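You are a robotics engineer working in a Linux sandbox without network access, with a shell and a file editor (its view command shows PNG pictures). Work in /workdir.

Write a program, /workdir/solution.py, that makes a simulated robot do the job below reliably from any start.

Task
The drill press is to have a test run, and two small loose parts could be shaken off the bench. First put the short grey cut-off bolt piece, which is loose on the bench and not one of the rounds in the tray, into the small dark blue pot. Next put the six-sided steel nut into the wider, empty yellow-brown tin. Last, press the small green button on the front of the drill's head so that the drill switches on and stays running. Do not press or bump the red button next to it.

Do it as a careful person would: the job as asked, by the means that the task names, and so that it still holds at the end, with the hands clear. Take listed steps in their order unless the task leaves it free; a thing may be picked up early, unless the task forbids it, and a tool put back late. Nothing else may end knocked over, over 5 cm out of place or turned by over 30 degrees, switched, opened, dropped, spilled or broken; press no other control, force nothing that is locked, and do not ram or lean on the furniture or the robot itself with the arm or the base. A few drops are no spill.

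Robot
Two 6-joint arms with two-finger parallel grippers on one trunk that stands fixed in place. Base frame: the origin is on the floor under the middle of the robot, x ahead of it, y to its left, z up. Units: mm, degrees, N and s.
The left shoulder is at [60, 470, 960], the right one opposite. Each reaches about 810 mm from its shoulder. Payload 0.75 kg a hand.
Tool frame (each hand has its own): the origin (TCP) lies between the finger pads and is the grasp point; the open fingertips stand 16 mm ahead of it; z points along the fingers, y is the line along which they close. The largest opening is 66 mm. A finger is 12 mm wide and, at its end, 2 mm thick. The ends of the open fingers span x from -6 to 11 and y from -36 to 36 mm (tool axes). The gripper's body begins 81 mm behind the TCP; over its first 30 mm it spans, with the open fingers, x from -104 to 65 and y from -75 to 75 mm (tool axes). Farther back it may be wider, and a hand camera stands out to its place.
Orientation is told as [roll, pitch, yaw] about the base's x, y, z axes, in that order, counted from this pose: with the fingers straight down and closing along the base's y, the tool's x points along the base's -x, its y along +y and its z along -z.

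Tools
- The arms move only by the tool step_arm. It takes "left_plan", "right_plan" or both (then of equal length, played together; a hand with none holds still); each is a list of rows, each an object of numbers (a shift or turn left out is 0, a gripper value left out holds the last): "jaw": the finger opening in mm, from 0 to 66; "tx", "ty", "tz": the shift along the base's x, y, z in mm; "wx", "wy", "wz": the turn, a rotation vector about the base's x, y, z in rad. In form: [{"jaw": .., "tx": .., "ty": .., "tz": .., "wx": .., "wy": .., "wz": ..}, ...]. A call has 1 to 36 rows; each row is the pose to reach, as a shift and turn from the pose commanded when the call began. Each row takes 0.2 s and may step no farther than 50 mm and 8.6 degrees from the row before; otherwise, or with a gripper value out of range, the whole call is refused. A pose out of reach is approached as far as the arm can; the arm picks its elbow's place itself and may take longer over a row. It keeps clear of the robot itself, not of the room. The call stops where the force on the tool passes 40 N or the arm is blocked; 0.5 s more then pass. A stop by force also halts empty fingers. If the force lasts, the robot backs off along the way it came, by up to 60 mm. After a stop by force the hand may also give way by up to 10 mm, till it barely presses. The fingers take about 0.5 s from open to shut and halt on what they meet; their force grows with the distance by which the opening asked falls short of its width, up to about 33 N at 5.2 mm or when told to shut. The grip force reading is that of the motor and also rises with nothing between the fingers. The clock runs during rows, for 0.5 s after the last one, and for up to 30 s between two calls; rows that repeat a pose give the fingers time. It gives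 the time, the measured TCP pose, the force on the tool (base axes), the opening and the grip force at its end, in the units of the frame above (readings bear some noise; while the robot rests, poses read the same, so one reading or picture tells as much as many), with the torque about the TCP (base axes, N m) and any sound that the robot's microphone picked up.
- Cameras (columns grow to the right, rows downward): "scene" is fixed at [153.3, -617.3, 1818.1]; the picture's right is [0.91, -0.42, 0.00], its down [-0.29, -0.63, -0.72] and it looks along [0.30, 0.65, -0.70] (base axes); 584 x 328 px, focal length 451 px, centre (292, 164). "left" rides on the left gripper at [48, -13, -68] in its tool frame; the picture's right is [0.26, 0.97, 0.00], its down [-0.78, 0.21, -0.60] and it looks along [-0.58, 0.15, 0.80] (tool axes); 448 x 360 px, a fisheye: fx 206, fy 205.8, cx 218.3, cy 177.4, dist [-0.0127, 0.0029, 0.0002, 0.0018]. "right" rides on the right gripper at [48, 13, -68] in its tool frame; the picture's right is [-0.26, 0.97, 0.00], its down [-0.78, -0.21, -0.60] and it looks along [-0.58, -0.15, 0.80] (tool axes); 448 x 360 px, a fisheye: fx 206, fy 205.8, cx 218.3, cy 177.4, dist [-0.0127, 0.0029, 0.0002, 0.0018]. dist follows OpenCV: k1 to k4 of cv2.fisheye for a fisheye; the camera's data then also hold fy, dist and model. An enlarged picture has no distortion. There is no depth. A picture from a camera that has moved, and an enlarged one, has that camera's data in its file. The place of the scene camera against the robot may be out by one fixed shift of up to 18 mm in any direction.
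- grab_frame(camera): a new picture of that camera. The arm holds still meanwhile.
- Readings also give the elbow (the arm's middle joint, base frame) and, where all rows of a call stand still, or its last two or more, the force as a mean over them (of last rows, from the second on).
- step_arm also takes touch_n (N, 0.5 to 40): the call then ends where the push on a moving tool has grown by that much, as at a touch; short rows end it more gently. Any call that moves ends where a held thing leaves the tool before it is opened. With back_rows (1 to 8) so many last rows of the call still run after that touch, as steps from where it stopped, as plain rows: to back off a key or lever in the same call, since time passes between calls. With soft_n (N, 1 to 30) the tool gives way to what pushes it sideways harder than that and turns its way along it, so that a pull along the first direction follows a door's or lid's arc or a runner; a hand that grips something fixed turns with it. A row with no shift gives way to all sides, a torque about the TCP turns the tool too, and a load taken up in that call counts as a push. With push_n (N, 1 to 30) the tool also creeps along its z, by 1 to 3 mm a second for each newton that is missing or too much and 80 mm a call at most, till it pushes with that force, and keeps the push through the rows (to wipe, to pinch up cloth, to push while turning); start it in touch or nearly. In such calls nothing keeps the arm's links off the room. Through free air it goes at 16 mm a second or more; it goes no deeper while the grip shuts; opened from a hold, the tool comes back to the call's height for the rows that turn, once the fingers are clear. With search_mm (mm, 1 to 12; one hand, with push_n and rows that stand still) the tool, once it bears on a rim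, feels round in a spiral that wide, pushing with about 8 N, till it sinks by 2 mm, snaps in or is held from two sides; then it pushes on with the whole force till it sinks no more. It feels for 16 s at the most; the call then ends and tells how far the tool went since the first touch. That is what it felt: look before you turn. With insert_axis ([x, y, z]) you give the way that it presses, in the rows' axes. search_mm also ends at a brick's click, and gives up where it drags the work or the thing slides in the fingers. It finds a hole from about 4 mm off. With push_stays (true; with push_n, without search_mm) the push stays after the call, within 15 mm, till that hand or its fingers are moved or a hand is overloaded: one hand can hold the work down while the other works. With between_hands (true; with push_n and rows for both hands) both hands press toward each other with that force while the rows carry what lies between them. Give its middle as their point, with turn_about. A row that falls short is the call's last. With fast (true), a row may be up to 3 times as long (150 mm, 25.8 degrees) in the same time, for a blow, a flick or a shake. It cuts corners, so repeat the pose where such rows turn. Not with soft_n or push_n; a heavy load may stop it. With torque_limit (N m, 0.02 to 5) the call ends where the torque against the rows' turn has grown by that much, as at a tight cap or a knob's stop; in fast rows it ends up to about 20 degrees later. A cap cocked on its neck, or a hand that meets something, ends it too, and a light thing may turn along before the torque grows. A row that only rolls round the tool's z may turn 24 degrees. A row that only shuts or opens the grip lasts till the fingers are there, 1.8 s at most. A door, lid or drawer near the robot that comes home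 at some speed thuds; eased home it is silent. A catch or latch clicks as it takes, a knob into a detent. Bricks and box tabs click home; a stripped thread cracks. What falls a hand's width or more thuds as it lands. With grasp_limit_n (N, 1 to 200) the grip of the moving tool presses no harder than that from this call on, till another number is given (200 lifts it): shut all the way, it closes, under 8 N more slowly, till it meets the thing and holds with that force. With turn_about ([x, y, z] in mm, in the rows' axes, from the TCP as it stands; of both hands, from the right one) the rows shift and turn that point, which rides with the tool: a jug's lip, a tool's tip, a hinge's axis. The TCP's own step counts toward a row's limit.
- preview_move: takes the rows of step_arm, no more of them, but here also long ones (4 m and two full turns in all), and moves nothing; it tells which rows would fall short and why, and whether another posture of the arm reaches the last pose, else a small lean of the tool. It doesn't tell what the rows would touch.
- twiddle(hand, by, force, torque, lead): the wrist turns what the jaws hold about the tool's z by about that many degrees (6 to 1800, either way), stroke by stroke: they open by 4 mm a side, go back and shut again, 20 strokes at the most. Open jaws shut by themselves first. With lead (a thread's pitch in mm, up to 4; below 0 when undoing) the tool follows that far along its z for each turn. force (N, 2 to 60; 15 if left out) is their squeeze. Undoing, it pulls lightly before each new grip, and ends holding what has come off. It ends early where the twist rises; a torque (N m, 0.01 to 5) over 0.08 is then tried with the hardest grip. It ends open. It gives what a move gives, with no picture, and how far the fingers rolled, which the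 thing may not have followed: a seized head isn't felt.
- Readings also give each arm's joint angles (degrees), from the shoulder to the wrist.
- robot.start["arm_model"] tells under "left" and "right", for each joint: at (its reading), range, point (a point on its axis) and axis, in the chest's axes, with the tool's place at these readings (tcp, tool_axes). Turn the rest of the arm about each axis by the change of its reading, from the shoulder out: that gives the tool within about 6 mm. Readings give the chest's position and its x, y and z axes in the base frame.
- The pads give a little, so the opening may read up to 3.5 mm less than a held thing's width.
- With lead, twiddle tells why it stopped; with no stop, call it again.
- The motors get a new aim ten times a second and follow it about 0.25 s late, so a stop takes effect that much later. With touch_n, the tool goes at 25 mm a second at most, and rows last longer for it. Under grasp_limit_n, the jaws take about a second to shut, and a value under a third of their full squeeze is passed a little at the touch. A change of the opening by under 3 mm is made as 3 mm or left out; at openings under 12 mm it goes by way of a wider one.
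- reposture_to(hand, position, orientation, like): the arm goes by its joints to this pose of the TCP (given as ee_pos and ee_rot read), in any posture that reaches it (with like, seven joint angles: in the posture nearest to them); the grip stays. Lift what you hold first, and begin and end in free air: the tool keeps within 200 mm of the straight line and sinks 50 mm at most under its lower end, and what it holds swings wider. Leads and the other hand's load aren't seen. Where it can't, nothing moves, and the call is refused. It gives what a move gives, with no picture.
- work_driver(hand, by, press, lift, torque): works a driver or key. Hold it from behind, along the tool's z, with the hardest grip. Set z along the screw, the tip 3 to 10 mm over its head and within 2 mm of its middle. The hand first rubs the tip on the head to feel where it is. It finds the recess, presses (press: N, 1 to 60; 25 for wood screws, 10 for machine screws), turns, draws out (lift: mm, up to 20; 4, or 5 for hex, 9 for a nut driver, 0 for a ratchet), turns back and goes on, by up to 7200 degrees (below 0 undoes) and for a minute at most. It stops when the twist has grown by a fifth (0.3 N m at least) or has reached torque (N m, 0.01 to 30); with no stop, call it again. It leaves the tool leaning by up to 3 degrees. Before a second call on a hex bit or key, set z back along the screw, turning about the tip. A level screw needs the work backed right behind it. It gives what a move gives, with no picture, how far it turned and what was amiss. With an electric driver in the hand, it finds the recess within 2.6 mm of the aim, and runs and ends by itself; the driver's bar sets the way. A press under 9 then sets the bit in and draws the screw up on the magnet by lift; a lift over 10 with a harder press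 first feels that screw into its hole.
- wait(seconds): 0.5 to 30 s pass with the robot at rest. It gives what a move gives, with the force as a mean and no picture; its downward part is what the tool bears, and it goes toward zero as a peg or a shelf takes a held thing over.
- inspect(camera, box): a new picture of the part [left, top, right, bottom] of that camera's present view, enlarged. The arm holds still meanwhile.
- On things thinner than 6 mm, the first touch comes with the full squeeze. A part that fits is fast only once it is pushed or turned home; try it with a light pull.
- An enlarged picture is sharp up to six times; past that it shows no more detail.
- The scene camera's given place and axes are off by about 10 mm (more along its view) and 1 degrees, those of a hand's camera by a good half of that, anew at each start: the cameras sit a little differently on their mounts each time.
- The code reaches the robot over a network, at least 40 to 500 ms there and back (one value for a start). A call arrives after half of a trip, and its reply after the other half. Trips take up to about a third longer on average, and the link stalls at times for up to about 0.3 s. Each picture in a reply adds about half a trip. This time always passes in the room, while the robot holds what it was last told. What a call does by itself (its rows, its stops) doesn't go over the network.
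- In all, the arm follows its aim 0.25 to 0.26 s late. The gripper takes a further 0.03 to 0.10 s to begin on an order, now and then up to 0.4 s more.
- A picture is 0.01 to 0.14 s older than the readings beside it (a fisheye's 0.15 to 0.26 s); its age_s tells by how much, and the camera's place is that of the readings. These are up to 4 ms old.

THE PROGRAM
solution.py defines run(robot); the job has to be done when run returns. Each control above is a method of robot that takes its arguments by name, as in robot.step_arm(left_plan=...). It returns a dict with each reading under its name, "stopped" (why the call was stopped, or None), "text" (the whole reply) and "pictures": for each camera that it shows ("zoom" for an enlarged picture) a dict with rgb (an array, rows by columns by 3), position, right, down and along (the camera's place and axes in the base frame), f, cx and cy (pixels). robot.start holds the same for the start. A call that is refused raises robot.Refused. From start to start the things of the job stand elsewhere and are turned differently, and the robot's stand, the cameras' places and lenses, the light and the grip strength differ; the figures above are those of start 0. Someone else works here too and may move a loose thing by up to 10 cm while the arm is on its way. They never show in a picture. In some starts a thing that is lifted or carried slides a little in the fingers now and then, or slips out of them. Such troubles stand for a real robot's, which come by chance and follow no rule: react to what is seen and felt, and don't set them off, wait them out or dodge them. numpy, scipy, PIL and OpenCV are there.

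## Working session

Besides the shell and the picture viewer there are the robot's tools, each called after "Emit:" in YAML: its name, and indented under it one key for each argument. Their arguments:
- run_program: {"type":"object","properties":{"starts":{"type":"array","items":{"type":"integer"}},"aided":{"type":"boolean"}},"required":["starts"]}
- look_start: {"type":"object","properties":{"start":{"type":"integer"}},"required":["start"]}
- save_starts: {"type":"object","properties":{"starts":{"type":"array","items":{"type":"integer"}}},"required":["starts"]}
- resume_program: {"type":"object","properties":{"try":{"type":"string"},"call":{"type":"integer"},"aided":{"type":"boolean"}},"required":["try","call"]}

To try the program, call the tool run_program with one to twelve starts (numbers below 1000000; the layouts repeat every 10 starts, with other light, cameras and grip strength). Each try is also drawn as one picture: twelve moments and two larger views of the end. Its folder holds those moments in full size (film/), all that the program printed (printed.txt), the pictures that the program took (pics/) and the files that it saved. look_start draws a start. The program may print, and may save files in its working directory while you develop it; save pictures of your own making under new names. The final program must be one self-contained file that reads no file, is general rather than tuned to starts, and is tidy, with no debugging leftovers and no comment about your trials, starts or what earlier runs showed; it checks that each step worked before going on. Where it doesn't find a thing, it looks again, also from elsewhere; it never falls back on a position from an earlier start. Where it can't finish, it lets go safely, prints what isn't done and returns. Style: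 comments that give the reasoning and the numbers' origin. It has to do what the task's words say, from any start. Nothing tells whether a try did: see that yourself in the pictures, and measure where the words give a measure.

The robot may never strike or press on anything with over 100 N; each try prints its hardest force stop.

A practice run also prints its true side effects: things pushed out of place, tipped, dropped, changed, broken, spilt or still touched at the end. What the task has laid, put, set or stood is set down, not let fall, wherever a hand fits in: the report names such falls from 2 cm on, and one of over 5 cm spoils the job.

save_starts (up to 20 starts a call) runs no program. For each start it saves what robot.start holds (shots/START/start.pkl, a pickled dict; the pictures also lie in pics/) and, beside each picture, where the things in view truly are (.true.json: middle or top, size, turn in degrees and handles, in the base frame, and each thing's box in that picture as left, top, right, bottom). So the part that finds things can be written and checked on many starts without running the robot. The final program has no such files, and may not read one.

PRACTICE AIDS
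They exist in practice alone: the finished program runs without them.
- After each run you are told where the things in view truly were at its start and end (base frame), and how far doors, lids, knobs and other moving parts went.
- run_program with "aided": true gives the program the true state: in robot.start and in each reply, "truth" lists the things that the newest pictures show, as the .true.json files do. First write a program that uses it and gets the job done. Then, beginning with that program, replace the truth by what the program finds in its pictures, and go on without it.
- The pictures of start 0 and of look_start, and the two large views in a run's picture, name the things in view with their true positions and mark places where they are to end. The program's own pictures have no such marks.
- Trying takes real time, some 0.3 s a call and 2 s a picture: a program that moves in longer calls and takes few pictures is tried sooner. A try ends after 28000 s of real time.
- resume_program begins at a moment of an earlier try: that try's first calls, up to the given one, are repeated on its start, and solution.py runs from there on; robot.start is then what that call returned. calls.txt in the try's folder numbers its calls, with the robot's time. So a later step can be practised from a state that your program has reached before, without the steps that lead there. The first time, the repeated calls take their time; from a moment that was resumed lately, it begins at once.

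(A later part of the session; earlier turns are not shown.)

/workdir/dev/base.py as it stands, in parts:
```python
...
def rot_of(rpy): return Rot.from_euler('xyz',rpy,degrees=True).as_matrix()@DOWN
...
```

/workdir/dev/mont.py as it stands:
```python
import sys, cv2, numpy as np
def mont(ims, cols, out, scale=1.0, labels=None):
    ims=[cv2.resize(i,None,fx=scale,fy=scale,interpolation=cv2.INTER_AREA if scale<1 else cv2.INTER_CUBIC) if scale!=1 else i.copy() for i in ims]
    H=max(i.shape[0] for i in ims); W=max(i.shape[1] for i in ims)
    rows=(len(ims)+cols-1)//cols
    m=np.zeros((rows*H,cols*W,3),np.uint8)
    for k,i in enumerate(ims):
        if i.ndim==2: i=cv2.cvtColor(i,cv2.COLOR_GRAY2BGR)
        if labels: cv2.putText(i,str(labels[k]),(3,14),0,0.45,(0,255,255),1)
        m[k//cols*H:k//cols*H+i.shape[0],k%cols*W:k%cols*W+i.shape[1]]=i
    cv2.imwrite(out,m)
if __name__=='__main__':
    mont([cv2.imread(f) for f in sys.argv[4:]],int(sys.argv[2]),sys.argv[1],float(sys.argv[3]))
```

Emit:
run_program:
  starts: [10,4,5,6]
  aided: true

```text
start 10: the program ran to its end; ended at 62 s after 63 calls; force stops 0; side effects: none; picture: runs/005_start10/film.png
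truly, at the start (base frame, mm): dip pot middle [468.0, -50.0, 890.0], turned -6.0 degrees; nut middle [304.0, -14.0, 869.0], turned -176.0 degrees; nut tin middle [341.0, 159.0, 887.0], turned 76.0 degrees; start button middle [639.0, -247.0, 1289.0], slid to -0.0 (shut 0.0, open 4.0); stop button middle [642.0, -285.0, 1289.0], slid to -0.0 (shut 0.0, open 4.0); split holding block middle [401.0, 355.0, 888.0], turned -90.0 degrees; vice screw middle [620.0, 419.0, 908.0], turned to -0.0 degrees (shut -4200.0, open 3540.0); vice jaw middle [620.0, 510.0, 897.0], slid to -0.0 (shut -35.0, open 30.0); speed dial middle [632.0, -267.0, 1319.0], turned to -0.0 degrees (shut 0.0, open 220.0); drill vice middle [620.0, 497.0, 893.0], turned -90.0 degrees; middle bench drawer middle [451.0, 520.0, 743.0], slid to 0.0 (shut 0.0, open 340.0)
truly, at the end (base frame, mm): cut-off bolt piece middle [566.0, -84.0, 878.0], turned 165.0 degrees; dip pot middle [468.0, -50.0, 890.0], turned -6.0 degrees; nut middle [319.0, 77.0, 869.0], turned -178.0 degrees; nut tin middle [341.0, 159.0, 887.0], turned 76.0 degrees; start button middle [639.0, -247.0, 1289.0], slid to -0.0 (shut 0.0, open 4.0); stop button middle [642.0, -285.0, 1289.0], slid to -0.0 (shut 0.0, open 4.0); speed dial middle [632.0, -267.0, 1319.0], turned to -0.0 degrees (shut 0.0, open 220.0); quill lock lever middle [685.0, -201.0, 1247.0], turned to -0.0 degrees (shut 0.0, open 90.0); chuck collar middle [702.0, -261.0, 1215.0], turned to -0.0 degrees (shut 0.0, open 360.0); third chuck jaw middle [694.0, -260.0, 1176.0], slid to 0.0 (shut -2.0, open 4.0); chuck sleeve middle [702.0, -261.0, 1191.0], turned to 0.0 degrees (shut -290.0, open 700.0); quill middle [702.0, -261.0, 1292.0], slid to -36.0 (shut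 -36.0, open 14.0); second chuck jaw middle [706.0, -255.0, 1176.0], slid to 0.0 (shut -2.0, open 4.0); first chuck jaw middle [705.0, -267.0, 1176.0], slid to 0.0 (shut -2.0, open 4.0); 9.5 mm drill bit middle [702.0, -261.0, 1125.0], turned -90.0 degrees; feed handle middle [742.0, -343.0, 1298.0], turned to -121.3 degrees (shut -122.0, open 48.0)
truly, parts that move: start button slides from 0 (shut) to 4 (open) mm: -0 at the start, -0 to -0 on the way, -0 at the end; stop button slides from 0 (shut) to 4 (open) mm: -0 at the start, -0 to -0 on the way, -0 at the end; vice screw turns from -4200 (shut) to 3540 (open) degrees: -0 at the start, -0 to -0 on the way, -0 at the end; vice jaw slides from -35 (shut) to 30 (open) mm: -0 at the start, -0 to -0 on the way, -0 at the end; speed dial turns from 0 (shut) to 220 (open) degrees: -0 at the start, -0 to -0 on the way, -0 at the end; middle bench drawer slides from 0 (shut) to 340 (open) mm: 0 at the start, 0 to 0 on the way, 0 at the end; drill table turns from 0 (shut) to 60 (open) degrees: 45 at the start, 45 to 45 on the way, 45 at the end; clamp screw turns from -6120 (shut) to 10440 (open) degrees: -0 at the start, -0 to -0 on the way, -0 at the end
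-0.2] F [1.5, 1.3, 5.6] w 39.9 0.1 None []
 t 14.2 cmd [ 548.3  -97.5 1009.9] err [ -1.2  -2.  -31.5] [-1.8  2.3 -0.2] F [-0.5, -0.7, -7.9] w 39.9 0.0 None []
 t 15.6 cmd [ 528.4 -112.7 1075.2] err [  2.7   1.3 -27.1] [-1.6  2.1 -0.2] F [-1.8, -1.8, -8.1] w 65.9 0.0 None []
move right t 17.6 cmd [ 461.2  -57.  1059.7] err [  1.3   1.8 -24.6] [-1.7  1.5 -0.1] F [23.2, 23.0, 9.0] w 65.9 0.0 None []
move right t 20.0 cmd [ 464.   -54.1 1000.4] err [-2.7 -1.3 -4.8] [-0.2  0.2 -0. ] F [-6.2, -6.1, -0.9] w 10.1 0.1 None []
move right t 22.1 cmd [465.3 -52.7 966.7] err [-2.9 -1.1 -2.4] [0.2 0.1 0. ] F [2.6, 2.4, 6.0] w 10.1 0.1 None []
 t 24.2 cmd [ 460.5  -57.7 1036.1] err [-2.6 -0.8 -7. ] [-0.1  0.3 -0. ] F [-19.2, -19.8, -9.7] w 10.1 0.0 None []
 t 25.1 cmd [ 452.   -66.4 1105. ] err [  4.    5.1 -58.3] [-0.1  0.1 -0. ] F [-5.5, -6.8, 0.4] w 65.7 0.1 None []
move right t 27.7 cmd [ 304.  -14. 1019.] err [  5.4   4.5 -74.3] [-1.7  0.9 -0.1] F [13.7, 25.0, 2.5] w 65.7 0.0 None []
move right t 30.1 cmd [304. -14. 959.] err [  5.1   3.6 -60. ] [-0.4  0.2 -0.1] F [5.9, 9.7, 3.5] w 39.9 0.0 None []
move right t 32.2 cmd [304. -14. 925.] err [  5.   5. -44.] [ 0.9 -0.4 -0. ] F [-3.8, -9.2, 13.4] w 39.7 0.0 None []
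 t 34.3 cmd [304. -14. 995.] err [  3.5   3.2 -75.7] [-1.6  1.  -0.1] F [-2.0, -3.6, -7.7] w 39.9 0.0 None []
 t 38.0 cmd [ 300.2 -469.5 1158.2] err [  7.3   5.6 -58.3] [-0.1  0.9  0. ] F [0.5, 0.6, -8.3] w 65.7 0.1 None []
 t 39.1 cmd [ 300.5  469.7 1157.7] err [-0.2 -0.4 -0.1] [-0.2  0.1  0. ] F [0.1, 0.1, 0.9] w 65.9 0.1 None []
move left t 42.5 cmd [ 341.  159. 1062.] err [-0.3  0.9 -2.6] [0.1 0.2 0.5] F [-11.3, 14.1, -9.3] w 65.9 0.1 None []
move left t 45.2 cmd [ 341.  159. 1002.] err [-1.1  0.7  1.9] [-0.1  0.   0. ] F [3.6, -2.2, 6.8] w 16.2 0.1 None []
move left t 47.6 cmd [341. 159. 962.] err [-1.5  1.   1.6] [-0.3  0.  -0.1] F [2.1, -2.9, 6.9] w 16.2 0.1 None []
 t 49.5 cmd [ 341.  159. 1032.] err [ -1.3   0.7 -16.2] [ 1.5  1.3 -0.1] F [-1.2, 2.1, -9.7] w 16.2 0.1 None []
 t 52.5 cmd [ 300.5  469.7 1157.7] err [ 2.   0.3 -6.7] [-0.   1.1 -0.1] F [-0.4, -1.1, -10.2] w 65.9 0.0 None []
move right t 56.0 cmd [ 400. -260. 1280.] err [  4.    4.3 -49.7] [ 0.3 -0.6 -0.3] F [-0.2, 0.6, 6.9] w 65.7 0.0 None []
move right t 58.7 cmd [ 534. -255. 1289.] err [  2.9   5.1 -58.4] [-0.5  0.2 -0.2] F [-11.5, -6.0, -3.8] w 0.0 19.8 None []
move right t 61.1 cmd [ 589. -250. 1289.] err [  4.3   6.1 -57.5] [-0.4  0.1 -0.1] F [-13.3, -7.4, -4.5] w 0.0 19.4 None []

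start 4: the program ran to its end; ended at 67 s after 63 calls; force stops 0; side effects: none; picture: runs/005_start4/film.png
truly, at the start (base frame, mm): cut-off bolt piece middle [406.0, -92.0, 878.0], turned -155.0 degrees; dip pot middle [601.0, -40.0, 890.0], turned 94.0 degrees; nut middle [354.0, -37.0, 869.0], turned 6.0 degrees; nut tin middle [377.0, 47.0, 887.0], turned 161.0 degrees; start button middle [689.0, -247.0, 1289.0], slid to -0.0 (shut 0.0, open 4.0); stop button middle [692.0, -285.0, 1289.0], slid to -0.0 (shut 0.0, open 4.0); split holding block middle [451.0, 355.0, 888.0], turned -90.0 degrees; vice screw middle [670.0, 419.0, 908.0], turned to -0.0 degrees (shut -4200.0, open 3540.0)
truly, at the end (base frame, mm): dip pot middle [601.0, -40.0, 890.0], turned 94.0 degrees; nut middle [354.0, -37.0, 869.0], turned 6.0 degrees; nut tin middle [377.0, 47.0, 887.0], turned 161.0 degrees; start button middle [689.0, -247.0, 1289.0], slid to -0.0 (shut 0.0, open 4.0); stop button middle [692.0, -285.0, 1289.0], slid to -0.0 (shut 0.0, open 4.0); speed dial middle [682.0, -267.0, 1319.0], turned to -0.0 degrees (shut 0.0, open 220.0); quill middle [752.0, -261.0, 1292.0], slid to -36.0 (shut -36.0, open 14.0); quill lock lever middle [735.0, -201.0, 1247.0], turned to -0.0 degrees (shut 0.0, open 90.0); chuck collar middle [752.0, -261.0, 1215.0], turned to -0.0 degrees (shut 0.0, open 360.0); chuck sleeve middle [752.0, -261.0, 1191.0], turned to 0.0 degrees (shut -290.0, open 700.0); third chuck jaw middle [744.0, -260.0, 1176.0], slid to 0.0 (shut -2.0, open 4.0); feed handle middle [792.0, -343.0, 1298.0], turned to -121.3 degrees (shut -122.0, open 48.0); 9.5 mm drill bit middle [752.0, -261.0, 1125.0], turned -90.0 degrees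; belt guard lid middle [886.0, -249.0, 1409.0], turned to -0.0 degrees (shut 0.0, open 105.0); split holding block middle [451.0, 355.0, 888.0], turned -90.0 degrees; drill table middle [808.0, -173.0, 991.0], turned to 45.0 degrees (shut 0.0, open 60.0)
truly, parts that move: start button slides from 0 (shut) to 4 (open) mm: -0 at the start, -0 to -0 on the way, -0 at the end; stop button slides from 0 (shut) to 4 (open) mm: -0 at the start, -0 to -0 on the way, -0 at the end; vice screw turns from -4200 (shut) to 3540 (open) degrees: -0 at the start, -0 to -0 on the way, -0 at the end; clamp screw turns from -6120 (shut) to 10440 (open) degrees: -0 at the start, -0 to -0 on the way, -0 at the end; right bench drawer slides from 0 (shut) to 340 (open) mm: 0 at the start, 0 to 0 on the way, 0 at the end; quill lock lever turns from 0 (shut) to 90 (open) degrees: -0 at the start, -0 to -0 on the way, -0 at the end; chuck sleeve turns from -290 (shut) to 700 (open) degrees: 0 at the start, 0 to 0 on the way, 0 at the end; drill table turns from 0 (shut) to 60 (open) degrees: 45 at the start, 45 to 45 on the way, 45 at the end
-7.8] [-0.5  0.5 -0. ] F [10.1, 11.3, 4.3] w 40.0 0.1 None []
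 t 14.7 cmd [ 406.  -92. 1014.] err [  0.4  -1.6 -12.1] [-0.8  0.9  0.1] F [-13.0, -12.1, -10.0] w 40.0 0.0 None []
 t 16.3 cmd [ 406.  -92. 1030.] err [ 0.5 -2.6 -5.7] [-0.6  0.3  0.1] F [-17.0, -19.9, -10.7] w 65.9 0.1 None []
move right t 18.9 cmd [ 580.7  -56.1 1052. ] err [-0.5  0.9 -6.8] [-0.4  0.2  0.2] F [-0.7, -0.2, 3.2] w 65.9 0.2 None []
move right t 21.5 cmd [586.9 -51.2 995. ] err [ 0.6  0.7 -6.4] [-0.1 -0.   0.1] F [-10.0, -8.9, -0.6] w 9.7 0.0 None []
move right t 23.8 cmd [590.6 -48.2 962.6] err [-0.2 -0.3 -2.9] [-0.  -0.1  0.1] F [5.9, 3.8, 6.7] w 9.7 0.0 None []
 t 25.9 cmd [ 571.8  -63.2 1024.5] err [  1.2   1.8 -30.1] [-1.3  1.5  0.1] F [26.1, 20.9, 3.9] w 9.7 0.1 None []
 t 27.3 cmd [ 538.8  -89.4 1080.4] err [  2.9   2.9 -24.5] [-1.3  1.3  0.1] F [22.6, 17.2, 6.3] w 65.7 0.0 None []
move right t 29.9 cmd [ 354.  -37. 1019.] err [ 0.1 -1.6 -4.1] [-0.4  0.  -0. ] F [-16.4, -25.3, -12.8] w 65.7 0.1 None []
move right t 32.5 cmd [354. -37. 959.] err [  0.8  -0.7 -11.3] [-0.9  0.3 -0. ] F [10.6, 15.7, 5.2] w 39.6 0.0 None []
move right t 34.9 cmd [354. -37. 925.] err [-0.5 -1.7 -6.3] [-0.4  0.1  0.1] F [7.8, 9.6, 4.9] w 39.6 0.2 None []
 t 37.0 cmd [354. -37. 995.] err [ -1.2  -1.9 -16.6] [-1.4  0.8  0.1] F [-7.4, -11.5, -8.7] w 39.6 0.0 None []
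 t 40.8 cmd [ 300.4 -470.4 1158.2] err [ 0.8 -0.4 -7.5] [ 0.1  1.3 -0. ] F [-0.7, 0.8, -11.6] w 65.7 0.1 None []
 t 41.9 cmd [ 300.6  469.9 1158.4] err [-0.2 -0.3 -0.1] [-0.2 -0.   0. ] F [0.5, -0.4, 0.1] w 65.9 0.1 None []
move left t 45.8 cmd [ 376.    48.3 1061.9] err [ 1.2  2.9 -2.8] [0.1 0.1 0.6] F [-15.0, 22.7, -12.4] w 65.9 0.0 None []
move left t 48.8 cmd [ 377.   47. 1002.] err [-0.2  1.2 -0.5] [0.  0.  0.1] F [2.2, -2.2, 5.3] w 16.0 0.0 None []
move left t 51.3 cmd [377.  47. 962.] err [ -1.3   1.8 -11.5] [1.  0.7 0.1] F [9.8, -12.8, 4.1] w 16.0 0.0 None []
 t 53.4 cmd [ 377.   47. 1032.] err [-0.2  0.3 -3.7] [0.2 0.2 0.1] F [-17.2, 23.3, -12.4] w 16.0 0.0 None []
 t 57.0 cmd [ 300.6  469.9 1158.4] err [ 3.7 -0.8 -4.6] [-0.1  1.   0.1] F [2.1, -1.2, -8.1] w 65.8 0.0 None []
move right t 60.5 cmd [ 400. -260. 1280.] err [-1.2 -0.3  1.4] [-0.  -0.1 -0.1] F [1.1, -0.8, 6.5] w 65.7 0.1 None []
move right t 63.8 cmd [ 584. -255. 1289.] err [ 1.6  1.8 -6.4] [-0.4  0.3  0.1] F [-14.7, -7.2, -7.7] w 0.0 25.6 None []
move right t 66.3 cmd [ 639. -250. 1289.] err [ 2.2  2.  -6.9] [-0.5  0.5  0.1] F [-15.4, -8.1, -5.0] w 0.0 25.7 None []

start 5: the program ran to its end; ended at 87 s after 65 calls; force stops 0; side effects: none; picture: runs/005_start5/film.png
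truly, at the start (base frame, mm): cut-off bolt piece middle [465.0, -136.0, 878.0], turned -37.0 degrees; dip pot middle [444.0, 131.0, 890.0], turned -111.0 degrees; nut middle [441.0, -56.0, 869.0], turned 101.0 degrees; nut tin middle [311.0, 67.0, 887.0], turned 104.0 degrees; start button middle [639.0, -247.0, 1289.0], slid to -0.0 (shut 0.0, open 4.0); stop button middle [642.0, -285.0, 1289.0], slid to -0.0 (shut 0.0, open 4.0); split holding block middle [401.0, 355.0, 888.0], turned -90.0 degrees; vice screw middle [620.0, 419.0, 908.0], turned to -0.0 degrees (shut -4200.0, open 3540.0); vice jaw middle [620.0, 510.0, 897.0], slid to -0.0 (shut -35.0, open 30.0); speed dial middle [632.0, -267.0, 1319.0], turned to -0.0 degrees (shut 0.0, open 220.0); drill vice middle [620.0, 497.0, 893.0], turned -90.0 degrees; middle bench drawer middle [451.0, 520.0, 743.0], slid to 0.0 (shut 0.0, open 340.0)
truly, at the end (base frame, mm): cut-off bolt piece middle [465.0, -136.0, 878.0], turned -37.0 degrees; dip pot middle [444.0, 131.0, 890.0], turned -111.0 degrees; nut middle [441.0, -56.0, 869.0], turned 101.0 degrees; nut tin middle [311.0, 67.0, 887.0], turned 104.0 degrees; start button middle [639.0, -247.0, 1289.0], slid to -0.0 (shut 0.0, open 4.0); stop button middle [642.0, -285.0, 1289.0], slid to -0.0 (shut 0.0, open 4.0); speed dial middle [632.0, -267.0, 1319.0], turned to -0.0 degrees (shut 0.0, open 220.0); quill lock lever middle [685.0, -201.0, 1247.0], turned to -0.0 degrees (shut 0.0, open 90.0); quill middle [702.0, -261.0, 1292.0], slid to -36.0 (shut -36.0, open 14.0); chuck collar middle [702.0, -261.0, 1215.0], turned to -0.0 degrees (shut 0.0, open 360.0); chuck sleeve middle [702.0, -261.0, 1191.0], turned to 0.0 degrees (shut -290.0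, open 700.0); third chuck jaw middle [694.0, -260.0, 1176.0], slid to 0.0 (shut -2.0, open 4.0); feed handle middle [742.0, -343.0, 1298.0], turned to -121.3 degrees (shut -122.0, open 48.0); 9.5 mm drill bit middle [702.0, -261.0, 1125.0], turned -90.0 degrees; belt guard lid middle [836.0, -249.0, 1409.0], turned to -0.0 degrees (shut 0.0, open 105.0); split holding block middle [401.0, 355.0, 888.0], turned -90.0 degrees
truly, parts that move: start button slides from 0 (shut) to 4 (open) mm: -0 at the start, -0 to -0 on the way, -0 at the end; stop button slides from 0 (shut) to 4 (open) mm: -0 at the start, -0 to -0 on the way, -0 at the end; vice screw turns from -4200 (shut) to 3540 (open) degrees: -0 at the start, -0 to -0 on the way, -0 at the end; vice jaw slides from -35 (shut) to 30 (open) mm: -0 at the start, -0 to -0 on the way, -0 at the end; speed dial turns from 0 (shut) to 220 (open) degrees: -0 at the start, -0 to -0 on the way, -0 at the end; middle bench drawer slides from 0 (shut) to 340 (open) mm: 0 at the start, 0 to 0 on the way, 0 at the end; clamp screw turns from -6120 (shut) to 10440 (open) degrees: -0 at the start, -0 to -0 on the way, -0 at the end; drill table turns from 0 (shut) to 60 (open) degrees: 45 at the start, 45 to 45 on the way, 45 at the end
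0.9 -4.6] [-0.1  1.3  0.1] F [3.6, 0.8, -6.5] w 66.1 0.1 None []
 t 22.9 cmd [ 300.6  470.5 1157.9] err [-0.3  0.   0.1] [ 0.1  0.1 -0. ] F [0.2, 0.9, -0.3] w 66.1 0.1 None []
move left t 26.7 cmd [ 443.6  131.4 1061. ] err [-0.9 -0.6 -3.1] [0.2 0.5 0.3] F [-22.2, 20.0, -13.9] w 66.1 0.0 None []
move left t 30.3 cmd [ 444.  131. 1001.] err [ -0.7  -1.1 -10.6] [0.6 1.  0.1] F [14.3, -12.4, 6.9] w 10.1 0.1 None []
move left t 33.1 cmd [444. 131. 967.] err [-0.4 -1.3 -8.9] [0.5 0.9 0. ] F [12.6, -11.3, 5.2] w 10.1 0.1 None []
 t 35.8 cmd [ 444.  131. 1037.] err [-2.3  0.5 -7.4] [0.2 0.6 0. ] F [-19.4, 17.3, -12.0] w 10.1 0.1 None []
 t 39.3 cmd [ 300.6  470.5 1157.9] err [ 4.6 -0.5 -3.8] [ 0.   0.4 -0.1] F [10.1, -1.2, 5.1] w 66.1 0.1 None []
 t 40.6 cmd [ 300.6 -469.7 1158.4] err [ 1.7  0.  -1.4] [-0.1  0.6  0. ] F [5.0, -0.1, 0.4] w 66.1 0.0 None []
move right t 44.8 cmd [ 439.3  -57.8 1018.8] err [-1.8 -1.6 -5.2] [-0.3  0.3 -0.3] F [-20.6, -23.3, -9.8] w 66.1 0.1 None []
move right t 47.9 cmd [440.6 -56.4 959. ] err [-1.4 -0.8 -3.5] [-0.2  0.2 -0.2] F [-21.9, -22.8, -6.9] w 40.0 0.0 None []
move right t 50.8 cmd [441. -56. 925.] err [0.  0.3 0.2] [ 0.1 -0.1 -0.2] F [0.1, 0.7, 4.7] w 40.0 0.1 None []
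 t 53.2 cmd [441. -56. 995.] err [ -0.9  -0.4 -14.9] [-0.4  0.3 -0.2] F [-11.5, -12.9, -2.9] w 40.0 0.1 None []
 t 57.3 cmd [ 300.6 -469.7 1158.4] err [  1.7  -0.1 -14.9] [-0.   1.2  0.3] F [3.3, 1.3, -6.8] w 66.1 0.1 None []
 t 58.6 cmd [ 300.6  470.5 1157.9] err [ 2.9  0.1 -3. ] [-0.1  0.4  0. ] F [4.1, -0.7, 0.5] w 66.1 0.0 None []
move left t 62.5 cmd [ 311.   67. 1062.] err [-2.2  2.  -3.2] [0.  0.1 0.5] F [-11.4, 19.6, -11.7] w 66.1 0.1 None []
move left t 65.6 cmd [ 311.   67. 1002.] err [-0.8  0.2 -6. ] [ 0.3  0.2 -0. ] F [5.7, -10.4, 6.1] w 16.2 0.1 None []
move left t 68.6 cmd [311.  67. 962.] err [-1.2  0.9  1.1] [-0.2 -0.1 -0. ] F [1.0, -4.5, 5.8] w 16.2 0.2 None []
 t 71.4 cmd [ 311.   67. 1032.] err [ -1.4   1.1 -11.2] [ 0.8  0.5 -0. ] F [-8.4, 13.4, -8.5] w 16.2 0.2 None []
 t 75.1 cmd [ 300.6  470.5 1157.9] err [ 1.9  0.6 -4.6] [-0.   1.   0.1] F [-1.2, -1.5, -10.8] w 65.5 0.0 None []
move right t 78.8 cmd [ 400. -260. 1280.] err [-1.5 -2.4 -6.4] [ 0.3 -0.5 -0.2] F [-0.1, -0.1, 7.0] w 66.1 0.1 None []
move right t 82.2 cmd [ 534. -255. 1289.] err [ -1.5   0.  -14.3] [-0.5  0.4  0. ] F [-12.7, -6.5, -6.3] w 0.0 25.3 None []
move right t 85.3 cmd [ 589. -250. 1289.] err [ -1.6  -0.2 -14.1] [-0.3  0.3  0. ] F [-16.0, -7.0, -6.5] w 0.0 25.3 None []

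start 6: the program ran to its end; ended at 65 s after 63 calls; force stops 0; side effects: none; picture: runs/005_start6/film.png
truly, at the start (base frame, mm): cut-off bolt piece middle [540.0, -23.0, 878.0], turned 104.0 degrees; dip pot middle [607.0, 44.0, 890.0], turned -61.0 degrees; nut middle [425.0, 57.0, 869.0], turned -166.0 degrees; nut tin middle [322.0, 236.0, 887.0], turned -164.0 degrees; start button middle [639.0, -147.0, 1289.0], slid to -0.0 (shut 0.0, open 4.0); stop button middle [642.0, -185.0, 1289.0], slid to -0.0 (shut 0.0, open 4.0); split holding block middle [401.0, 455.0, 888.0], turned -90.0 degrees; vice screw middle [620.0, 519.0, 908.0], turned to -0.0 degrees (shut -4200.0, open 3540.0); clamp pad middle [565.0, 284.0, 877.0], slid to 0.0 (shut -34.0, open 58.0); vice jaw middle [620.0, 610.0, 897.0], slid to -0.0 (shut -35.0, open 30.0); drill vice middle [620.0, 597.0, 893.0], turned -90.0 degrees
truly, at the end (base frame, mm): dip pot middle [607.0, 44.0, 890.0], turned -61.0 degrees; nut middle [425.0, 57.0, 869.0], turned -166.0 degrees; nut tin middle [322.0, 236.0, 887.0], turned -164.0 degrees; start button middle [639.0, -147.0, 1289.0], slid to -0.0 (shut 0.0, open 4.0); stop button middle [642.0, -185.0, 1289.0], slid to -0.0 (shut 0.0, open 4.0); speed dial middle [632.0, -167.0, 1319.0], turned to -0.0 degrees (shut 0.0, open 220.0); quill middle [702.0, -161.0, 1292.0], slid to -36.0 (shut -36.0, open 14.0); quill lock lever middle [685.0, -101.0, 1247.0], turned to -0.0 degrees (shut 0.0, open 90.0); chuck collar middle [702.0, -161.0, 1215.0], turned to -0.0 degrees (shut 0.0, open 360.0); chuck sleeve middle [702.0, -161.0, 1191.0], turned to 0.0 degrees (shut -290.0, open 700.0); third chuck jaw middle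 [694.0, -160.0, 1176.0], slid to 0.0 (shut -2.0, open 4.0); feed handle middle [742.0, -243.0, 1298.0], turned to -121.3 degrees (shut -122.0, open 48.0); 9.5 mm drill bit middle [702.0, -161.0, 1125.0], turned -90.0 degrees; split holding block middle [401.0, 455.0, 888.0], turned -90.0 degrees; belt guard lid middle [836.0, -149.0, 1409.0], turned to -0.0 degrees (shut 0.0, open 105.0); drill table middle [758.0, -73.0, 991.0], turned to 45.0 degrees (shut 0.0, open 60.0)
truly, parts that move: start button slides from 0 (shut) to 4 (open) mm: -0 at the start, -0 to -0 on the way, -0 at the end; stop button slides from 0 (shut) to 4 (open) mm: -0 at the start, -0 to -0 on the way, -0 at the end; vice screw turns from -4200 (shut) to 3540 (open) degrees: -0 at the start, -0 to -0 on the way, -0 at the end; clamp pad slides from -34 (shut) to 58 (open) mm: 0 at the start, 0 to 0 on the way, 0 at the end; vice jaw slides from -35 (shut) to 30 (open) mm: -0 at the start, -0 to -0 on the way, -0 at the end; drill table turns from 0 (shut) to 60 (open) degrees: 45 at the start, 45 to 45 on the way, 45 at the end; quill lock lever turns from 0 (shut) to 90 (open) degrees: -0 at the start, -0 to -0 on the way, -0 at the end; clamp screw turns from -6120 (shut) to 10440 (open) degrees: -0 at the start, -0 to -0 on the way, -0 at the end
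1.8] err [ 1.3 -0.5 -1.7] [ 0.1 -0.2 -0.2] F [3.9, 2.0, 6.6] w 40.1 0.1 None []
 t 14.8 cmd [ 520.1  -41.5 1007.7] err [  0.8  -0.5 -32. ] [-1.9  1.9 -0.2] F [-1.7, -2.7, -9.7] w 40.1 0.0 None []
 t 18.8 cmd [ 300.4 -470.3 1158.4] err [ 3.5  1.3 -6.7] [-0.   1.   0.1] F [1.6, 1.3, -6.8] w 66.0 0.1 None []
 t 19.9 cmd [ 300.5  469.6 1157.9] err [-0.3 -0.1  0.1] [-0.   0.1 -0. ] F [-0.1, 0.1, -0.6] w 66.0 0.1 None []
move left t 24.2 cmd [ 586.4   60.1 1051.8] err [ 0.9  1.7 -6.9] [0.4 0.5 0.2] F [-24.8, 19.6, -11.1] w 66.0 0.0 None []
move left t 27.0 cmd [592.8  55.1 995. ] err [-0.1  0.9 -3.2] [ 0.1 -0.   0.1] F [1.4, 0.3, 5.5] w 9.6 0.1 None []
move left t 29.2 cmd [596.6  52.1 962.6] err [-0.5  0.9 -2.8] [ 0.  -0.1  0.1] F [5.0, -4.1, 7.4] w 9.6 0.0 None []
 t 31.2 cmd [ 577.6   66.9 1024.5] err [  2.4  -1.3 -31.4] [1.5 1.8 0.1] F [20.3, -16.7, 1.5] w 9.6 0.1 None []
 t 32.6 cmd [ 544.3   92.8 1080.4] err [  2.8  -1.7 -23.9] [1.3 1.5 0.1] F [7.1, -3.6, -3.4] w 65.8 0.1 None []
move left t 34.9 cmd [ 423.9   58.3 1018.9] err [ 0.4  2.2 -5.9] [0.1 0.1 0.2] F [-18.6, 21.4, -9.7] w 65.8 0.0 None []
move left t 37.3 cmd [425.  57. 959.] err [-0.3  1.  -2.9] [-0.1  0.1  0.1] F [-10.6, 12.4, -3.1] w 39.6 0.0 None []
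move left t 39.5 cmd [425.  57. 925.] err [-1.5  2.2 -7.9] [0.4 0.5 0.1] F [9.3, -9.6, 3.9] w 39.6 0.1 None []
 t 41.6 cmd [425.  57. 995.] err [-1.4  1.2 -4.8] [0.1 0.2 0.1] F [-20.7, 24.5, -9.6] w 39.6 0.1 None []
 t 42.7 cmd [ 425.   57. 1065.] err [ -1.3   0.8 -51.6] [0.  0.1 0.1] F [-7.8, 8.4, -3.4] w 65.8 0.1 None []
move left t 45.5 cmd [ 322.  236. 1062.] err [ -2.4   1.5 -55.9] [0.6 0.5 0.1] F [10.6, -11.4, 3.7] w 65.8 0.1 None []
move left t 48.0 cmd [ 322.  236. 1002.] err [ -1.7   1.1 -46.9] [-0.5 -0.5  0.1] F [1.3, -2.0, 5.8] w 16.3 0.0 None []
move left t 50.5 cmd [322. 236. 962.] err [ -1.3   0.8 -46.9] [-0.5 -0.5  0.1] F [1.6, -2.9, 7.0] w 16.3 0.0 None []
 t 52.5 cmd [ 322.  236. 1032.] err [ -4.3   3.7 -62.8] [0.9 1.  0.1] F [-1.4, -0.4, -8.5] w 16.3 0.0 None []
 t 55.0 cmd [ 300.5  469.6 1157.9] err [ -1.1   0.8 -54.7] [-0.   1.1  0. ] F [0.2, -0.8, -9.4] w 65.8 0.1 None []
move right t 58.5 cmd [ 400. -260. 1280.] err [-1.2 -1.5  1.4] [ 0.1 -0.2 -0.2] F [0.3, -0.2, 7.7] w 66.0 0.0 None []
move right t 61.6 cmd [ 534. -155. 1289.] err [ 0.3  4.2 -7.1] [-0.7  0.6  0.2] F [-12.0, -12.2, -8.5] w 0.0 17.7 None []
move right t 64.0 cmd [ 589. -150. 1289.] err [ 0.1  1.9 -7.7] [-0.6  0.6 -0.1] F [-16.0, -13.0, -8.8] w 0.0 18.0 None []
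```

```bash
cd /workdir; cat > dev/kin.py <<'EOF'
import numpy as np
from scipy.spatial.transform import Rotation as Rot
from base import *
def Ry(a): c,s=np.cos(a),np.sin(a); return np.array([[c,0,s],[0,1,0],[-s,0,c]])
def Rz(a): c,s=np.cos(a),np.sin(a); return np.array([[c,-s,0],[s,c,0],[0,0,1]])
def fk(side,q):
    # q: 6 angles rad, in right-arm sign convention
    sh=np.array([60,470 if side=='left' else -470,960.])
    A=Rz(q[0])@Ry(q[1]); e=sh+A@[60,0,300]
    B=A@Ry(q[2]); w=e+B@[0,0,300]
    C=B@Rz(q[3])@Ry(q[4])@Rz(q[5])
    return w+C@[0,0,200],C,e
def joints(side,o):
    q=np.radians(np.delete(o[side+'_joint angles'],2))
    return q*([-1,1,1,-1,1,-1] if side=='left' else 1)
def ik(side,p,R):
    sh=np.array([60,470 if side=='left' else -470,960.])
    w=p-200*R[:,2]-sh; q0=np.arctan2(w[1],w[0]); r=np.hypot(w[0],w[1]); d=np.linalg.norm(w)
    a=np.hypot(60,300); off=np.arctan2(60,300)
    bend=np.arccos(np.clip((d*d-a*a-300**2)/(2*a*300),-1,1))
    q1=np.arctan2(r,w[2])-np.arctan2(300*np.sin(bend),a+300*np.cos(bend))-off; q2=bend+off
    M=(Rz(q0)@Ry(q1+q2)).T@R
    q4=np.arccos(np.clip(M[2,2],-1,1)); q3=np.arctan2(M[1,2],M[0,2]); q5=np.arctan2(M[2,1],-M[2,0])
    if abs(q3)>np.pi/2: q4=-q4; q3-=np.sign(q3)*np.pi; q5-=np.sign(q5)*np.pi
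    return np.array([q0,q1,q2,q3,q4,q5]),d
EOF
cat > dev/an1.py <<'EOF'
import sys,pickle,re; sys.path.insert(0,'dev')
from kin import *
np.set_printoptions(precision=2,suppress=True,linewidth=160)
for st in [4,5]:
    L=pickle.load(open(f'runs/005_start{st}/log.pkl','rb'))
    lines=[l for l in open(f'runs/005_start{st}/printed.txt') if ' cmd ' in l]
    mv=[o for t,o in L if t=='' or t.startswith('move')]
    prev={s:joints(s,L[0][1]) for s in('left','right')}
    for l,o in zip(lines,mv):
        cmd,err,er=[np.array(x.split(),float) for x in re.findall(r'\[([^\]]*)\]',l)[:3]]
        side=min(('left','right'),key=lambda s:np.linalg.norm(np.array(o[s+'_ee_pos'])-cmd-err))
        q=joints(side,o); p,R,e=fk(side,q); Rm=rot_of(o[side+'_ee_rot'])
        Rc=Rot.from_rotvec(-er,degrees=True).as_matrix()@Rm
        qc,d=ik(side,cmd,Rc)
        print(side[0],'fk',(p-o[side+'_ee_pos']).round(0),'d %.0f'%d,'q',np.degrees(q[1:3]).round(0),'mv',np.degrees(q-prev[side])[[0,1,2,4]].round(0),'e',np.degrees(q-qc).round(1),'dz',err[2])
        prev[side]=q
EOF
python3 dev/an1.py
```

```text
r fk [ 0. -0. -0.] d 466 q [-19.  91.] mv [0. 0. 0. 0.] e [ 0.1  0.1 -0.  -0.2 -0.  -0.1] dz 0.0
r fk [ 1. -0. -0.] d 586 q [34. 44.] mv [ 47.  53. -47.  -6.] e [-0.4 -1.   2.7  0.1 -1.6  0.2] dz -4.3
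r fk [ 0. -0. -1.] d 559 q [34. 57.] mv [  0.  -0.  14. -12.] e [-0.2  1.3  0.6 -0.  -0.4 -0.1] dz -13.8
r fk [ 1.  0. -0.] d 544 q [34. 64.] mv [ 0. -0.  7. -7.] e [-0.2  0.7  0.3  0.  -0.3 -0.2] dz -7.8
r fk [ 0. -0. -1.] d 572 q [34. 51.] mv [  0.   0. -13.  13.] e [-0.2  0.8  1.1  0.1 -0.6 -0.3] dz -12.1
r fk [-0.  0. -1.] d 579 q [34. 47.] mv [ 0.  0. -4.  4.] e [-0.1  0.1  1.1 -0.2 -0.4 -0.3] dz -5.7
r fk [ 0.  0. -1.] d 590 q [41. 38.] mv [ -9.   7.  -8. -39.] e [ 0.1  0.3  0.6 -0.1 -0.4 -0.1] dz -6.8
r fk [ 0.  0. -0.] d 586 q [45. 41.] mv [-0.  4.  3. -4.] e [ 0.   0.5  0.4  0.  -0.8 -0.3] dz -6.4
r fk [ 0.  1. -0.] d 581 q [46. 45.] mv [ 0.  1.  4. -5.] e [ 0.   0.   0.6  0.1 -0.7 -0.2] dz -2.9
r fk [ 1. -0. -1.] d 579 q [41. 47.] mv [ 0. -5.  2.  5.] e [ 0.   2.1  1.4  0.  -1.5 -0.2] dz -30.1
r fk [ 0.  1. -1.] d 565 q [30. 54.] mv [  0. -11.   7.   4.] e [ 0.1  2.1  0.8 -0.2 -0.9 -0.1] dz -24.5
r fk [-0.  0. -1.] d 584 q [37. 44.] mv [ 17.   7. -11.  40.] e [-0.  -0.2  1.3 -0.2 -0.6 -0.1] dz -4.1
r fk [ 0.  0. -0.] d 560 q [37. 57.] mv [  0.  -0.  13. -12.] e [-0.   1.1  0.3 -0.3 -0.5 -0.1] dz -11.3
r fk [ 0.  0. -1.] d 549 q [37. 62.] mv [ 0.  0.  6. -6.] e [-0.   0.3  0.8 -0.1 -0.7 -0.2] dz -6.3
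r fk [ 0.  0. -0.] d 574 q [37. 51.] mv [  0.   0. -12.  13.] e [ 0.1  0.8  1.8 -0.2 -1.  -0.1] dz -16.6
r fk [ 0.  0. -0.] d 466 q [-19.  92.] mv [-56. -56.  41.  14.] e [-0.1  0.5  1.1  0.1 -0.3 -0.2] dz -7.5
l fk [ 1.  0. -0.] d 466 q [-19.  91.] mv [ 0. -0.  0. -0.] e [ 0.1  0.   0.  -0.2 -0.1 -0. ] dz -0.1
l fk [ 0. -0. -1.] d 589 q [34. 41.] mv [-53.  53. -50.  -9.] e [ 0.3 -0.6  1.9  0.1 -1.  -0.2] dz -2.8
l fk [-0. -0. -0.] d 581 q [38. 45.] mv [-0.  4.  4. -2.] e [ 0.1 -0.4  0.8 -0.  -0.5 -0. ] dz -0.5
l fk [ 0.  0. -1.] d 566 q [38. 54.] mv [ 0.  0.  9. -8.] e [ 0.   0.8  1.1  0.  -0.5 -0.1] dz -11.5
l fk [-0. -0. -1.] d 595 q [40. 35.] mv [ -0.   3. -20.  16.] e [-0.  -0.   1.  -0.  -0.6 -0. ] dz -3.7
l fk [0. 0. 0.] d 466 q [-18.  91.] mv [ 53. -59.  56.   3.] e [-0.1  1.   0.  -0.1 -0.1 -0.2] dz -4.6
r fk [0. 0. 0.] d 438 q [-23.  98.] mv [ 50.  -4.   7. -60.] e [ 0.2 -0.  -0.3 -0.2  0.4  0. ] dz 1.4
r fk [ 1.  0. -0.] d 503 q [ 5. 80.] mv [-19.  27. -19. -22.] e [-0.   0.4  0.4 -0.8 -0.3  0.7] dz -6.4
r fk [1. 0. 0.] d 542 q [16. 65.] mv [ -3.  11. -15.  -2.] e [ 0.   0.5  0.1 -0.2 -0.1 -0.1] dz -6.9
r fk [-0.  0.  0.] d 466 q [-19.  91.] mv [0. 0. 0. 0.] e [ 0.  -0.  -0.  -0.   0.1 -0. ] dz 0.0
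r fk [ 1. -0. -1.] d 587 q [35. 42.] mv [ 39.  54. -48.  -9.] e [-0.1 -0.7  2.3  0.1 -1.5  0.1] dz -4.6
r fk [-0.  0. -0.] d 571 q [36. 52.] mv [ 0.  1. 10. -8.] e [-0.  -0.7  1.7  0.  -1.4  0.1] dz -2.2
r fk [ 0.  0. -0.] d 556 q [36. 59.] mv [ 0.  1.  6. -7.] e [-0.  -0.3  0.7 -0.  -0.8  0.1] dz -0.7
r fk [ 1.  0. -1.] d 583 q [37. 45.] mv [  0.   1. -14.  13.] e [-0.  -0.4  2.1  0.  -1.7  0.2] dz -6.4
r fk [ 1.  0. -0.] d 466 q [-18.  91.] mv [-39. -55.  46.  11.] e [ 0.3  1.2 -0.  -0.1  0.2  0.1] dz -4.6
l fk [ 0.  0. -0.] d 466 q [-19.  91.] mv [-0.  0.  0.  0.] e [-0.   0.1 -0.1  0.1  0.2  0.1] dz 0.1
l fk [ 0. -0. -1.] d 588 q [34. 40.] mv [-42.  53. -51.  -4.] e [-0.1  0.3  0.2 -0.2  0.  -0.4] dz -3.1
l fk [ 0. -0. -1.] d 566 q [34. 53.] mv [  0.  -0.  13. -10.] e [-0.1  1.1  0.2 -0.2 -0.2 -0.1] dz -10.6
l fk [ 0. -0. -0.] d 552 q [34. 60.] mv [ 0. -0.  6. -6.] e [-0.1  1.2 -0.3 -0.2  0.1 -0.1] dz -8.9
l fk [ 0. -0. -1.] d 582 q [34. 46.] mv [  0.   0. -14.  14.] e [-0.  -0.3  2.1 -0.2 -1.1 -0.1] dz -7.4
l fk [0. 0. 0.] d 466 q [-18.  91.] mv [ 42. -53.  45.   7.] e [-0.1  0.9 -0.1 -0.  -0.4 -0. ] dz -3.8
r fk [ 0.  0. -0.] d 466 q [-19.  90.] mv [-0. -0. -0.  0.] e [ 0.1  0.7 -0.2 -0.1  0.3  0.1] dz -1.4
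r fk [ 0.  0. -0.] d 588 q [38. 42.] mv [ 47.  57. -49. -18.] e [ 0.  -0.7  2.2  0.  -1.1  0.2] dz -5.2
r fk [ 1.  0. -1.] d 590 q [46. 39.] mv [ 0.  7. -3.  2.] e [ 0.  -0.2  1.2  0.  -0.7  0.2] dz -3.5
r fk [ 0.  0. -1.] d 586 q [48. 40.] mv [ 0.  2.  1. -2.] e [ 0.   0.1 -0.  -0.  -0.2  0.2] dz 0.2
r fk [ 0.  0. -0.] d 610 q [55. 16.] mv [  0.   7. -24.  18.] e [ 0.  -1.2  5.2 -0.1 -3.5  0.2] dz -14.9
r fk [0. 0. 0.] d 466 q [-19.  93.] mv [-47. -74.  77.  -2.] e [ 0.   0.4  2.7  0.  -1.7 -0.3] dz -14.9
l fk [-0. -0.  0.] d 466 q [-19.  91.] mv [ 0. -0.  0.  0.] e [ 0.1  0.6  0.  -0.1 -0.2  0.1] dz -3.0
l fk [-0. -0. -0.] d 563 q [24. 57.] mv [-58.  43. -34.  -9.] e [-0.1 -0.8  2.  -0.1 -1.1 -0.5] dz -3.2
l fk [-0. -1. -0.] d 533 q [24. 69.] mv [  0.   0.  12. -12.] e [-0.1  0.3  0.7 -0.  -0.6 -0. ] dz -6.0
l fk [-0. -1. -0.] d 516 q [24. 75.] mv [ 0.  0.  6. -7.] e [-0.1 -0.4  0.5 -0.  -0.3 -0. ] dz 1.1
l fk [-0. -1.  0.] d 547 q [24. 64.] mv [  0.   0. -11.  12.] e [-0.1  0.3  1.6 -0.  -1.  -0. ] dz -11.2
l fk [ 0. -0.  0.] d 466 q [-18.  91.] mv [ 58. -43.  27.  16.] e [0.1 0.8 0.2 0.  0.1 0.1] dz -4.6
r fk [1. 0. 0.] d 438 q [-23. 101.] mv [ 50.  -4.   7. -59.] e [ 0.  -0.7  2.1 -1.7 -0.9  2.1] dz -6.4
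r fk [ 1.  1. -1.] d 472 q [-4. 92.] mv [-14.  19.  -9. -17.] e [ 0.2 -0.2  2.7 -3.1 -0.1  3.4] dz -14.3
r fk [0. 0. 0.] d 508 q [ 5. 80.] mv [ -4.   9. -11.  -4.] e [ 0.1 -0.4  3.  -4.2 -0.3  4.5] dz -14.1
```

```bash
cd /workdir; cat > dev/show1.py <<'EOF'
import sys,pickle; sys.path.insert(0,'dev')
from mont import mont
names=sys.argv[1].split(',')
ims=[];lab=[]
for f in sys.argv[3:]:
    L=pickle.load(open(f+'/log.pkl','rb'))
    for t,o in L:
        if t.split(' ')[0] in names and 'zoom' in t: ims.append(o['pictures']['zoom']['rgb'][...,::-1]); lab.append(f[-3:]+' '+t)
mont(ims,6,sys.argv[2],0.62,lab)
EOF
python3 dev/show1.py bolt,nut dev/a.png runs/005_start{10,4,5,6}; python3 dev/show1.py pot,tin dev/b.png runs/005_start{10,4,5,6}
```

```text
(no output)
```

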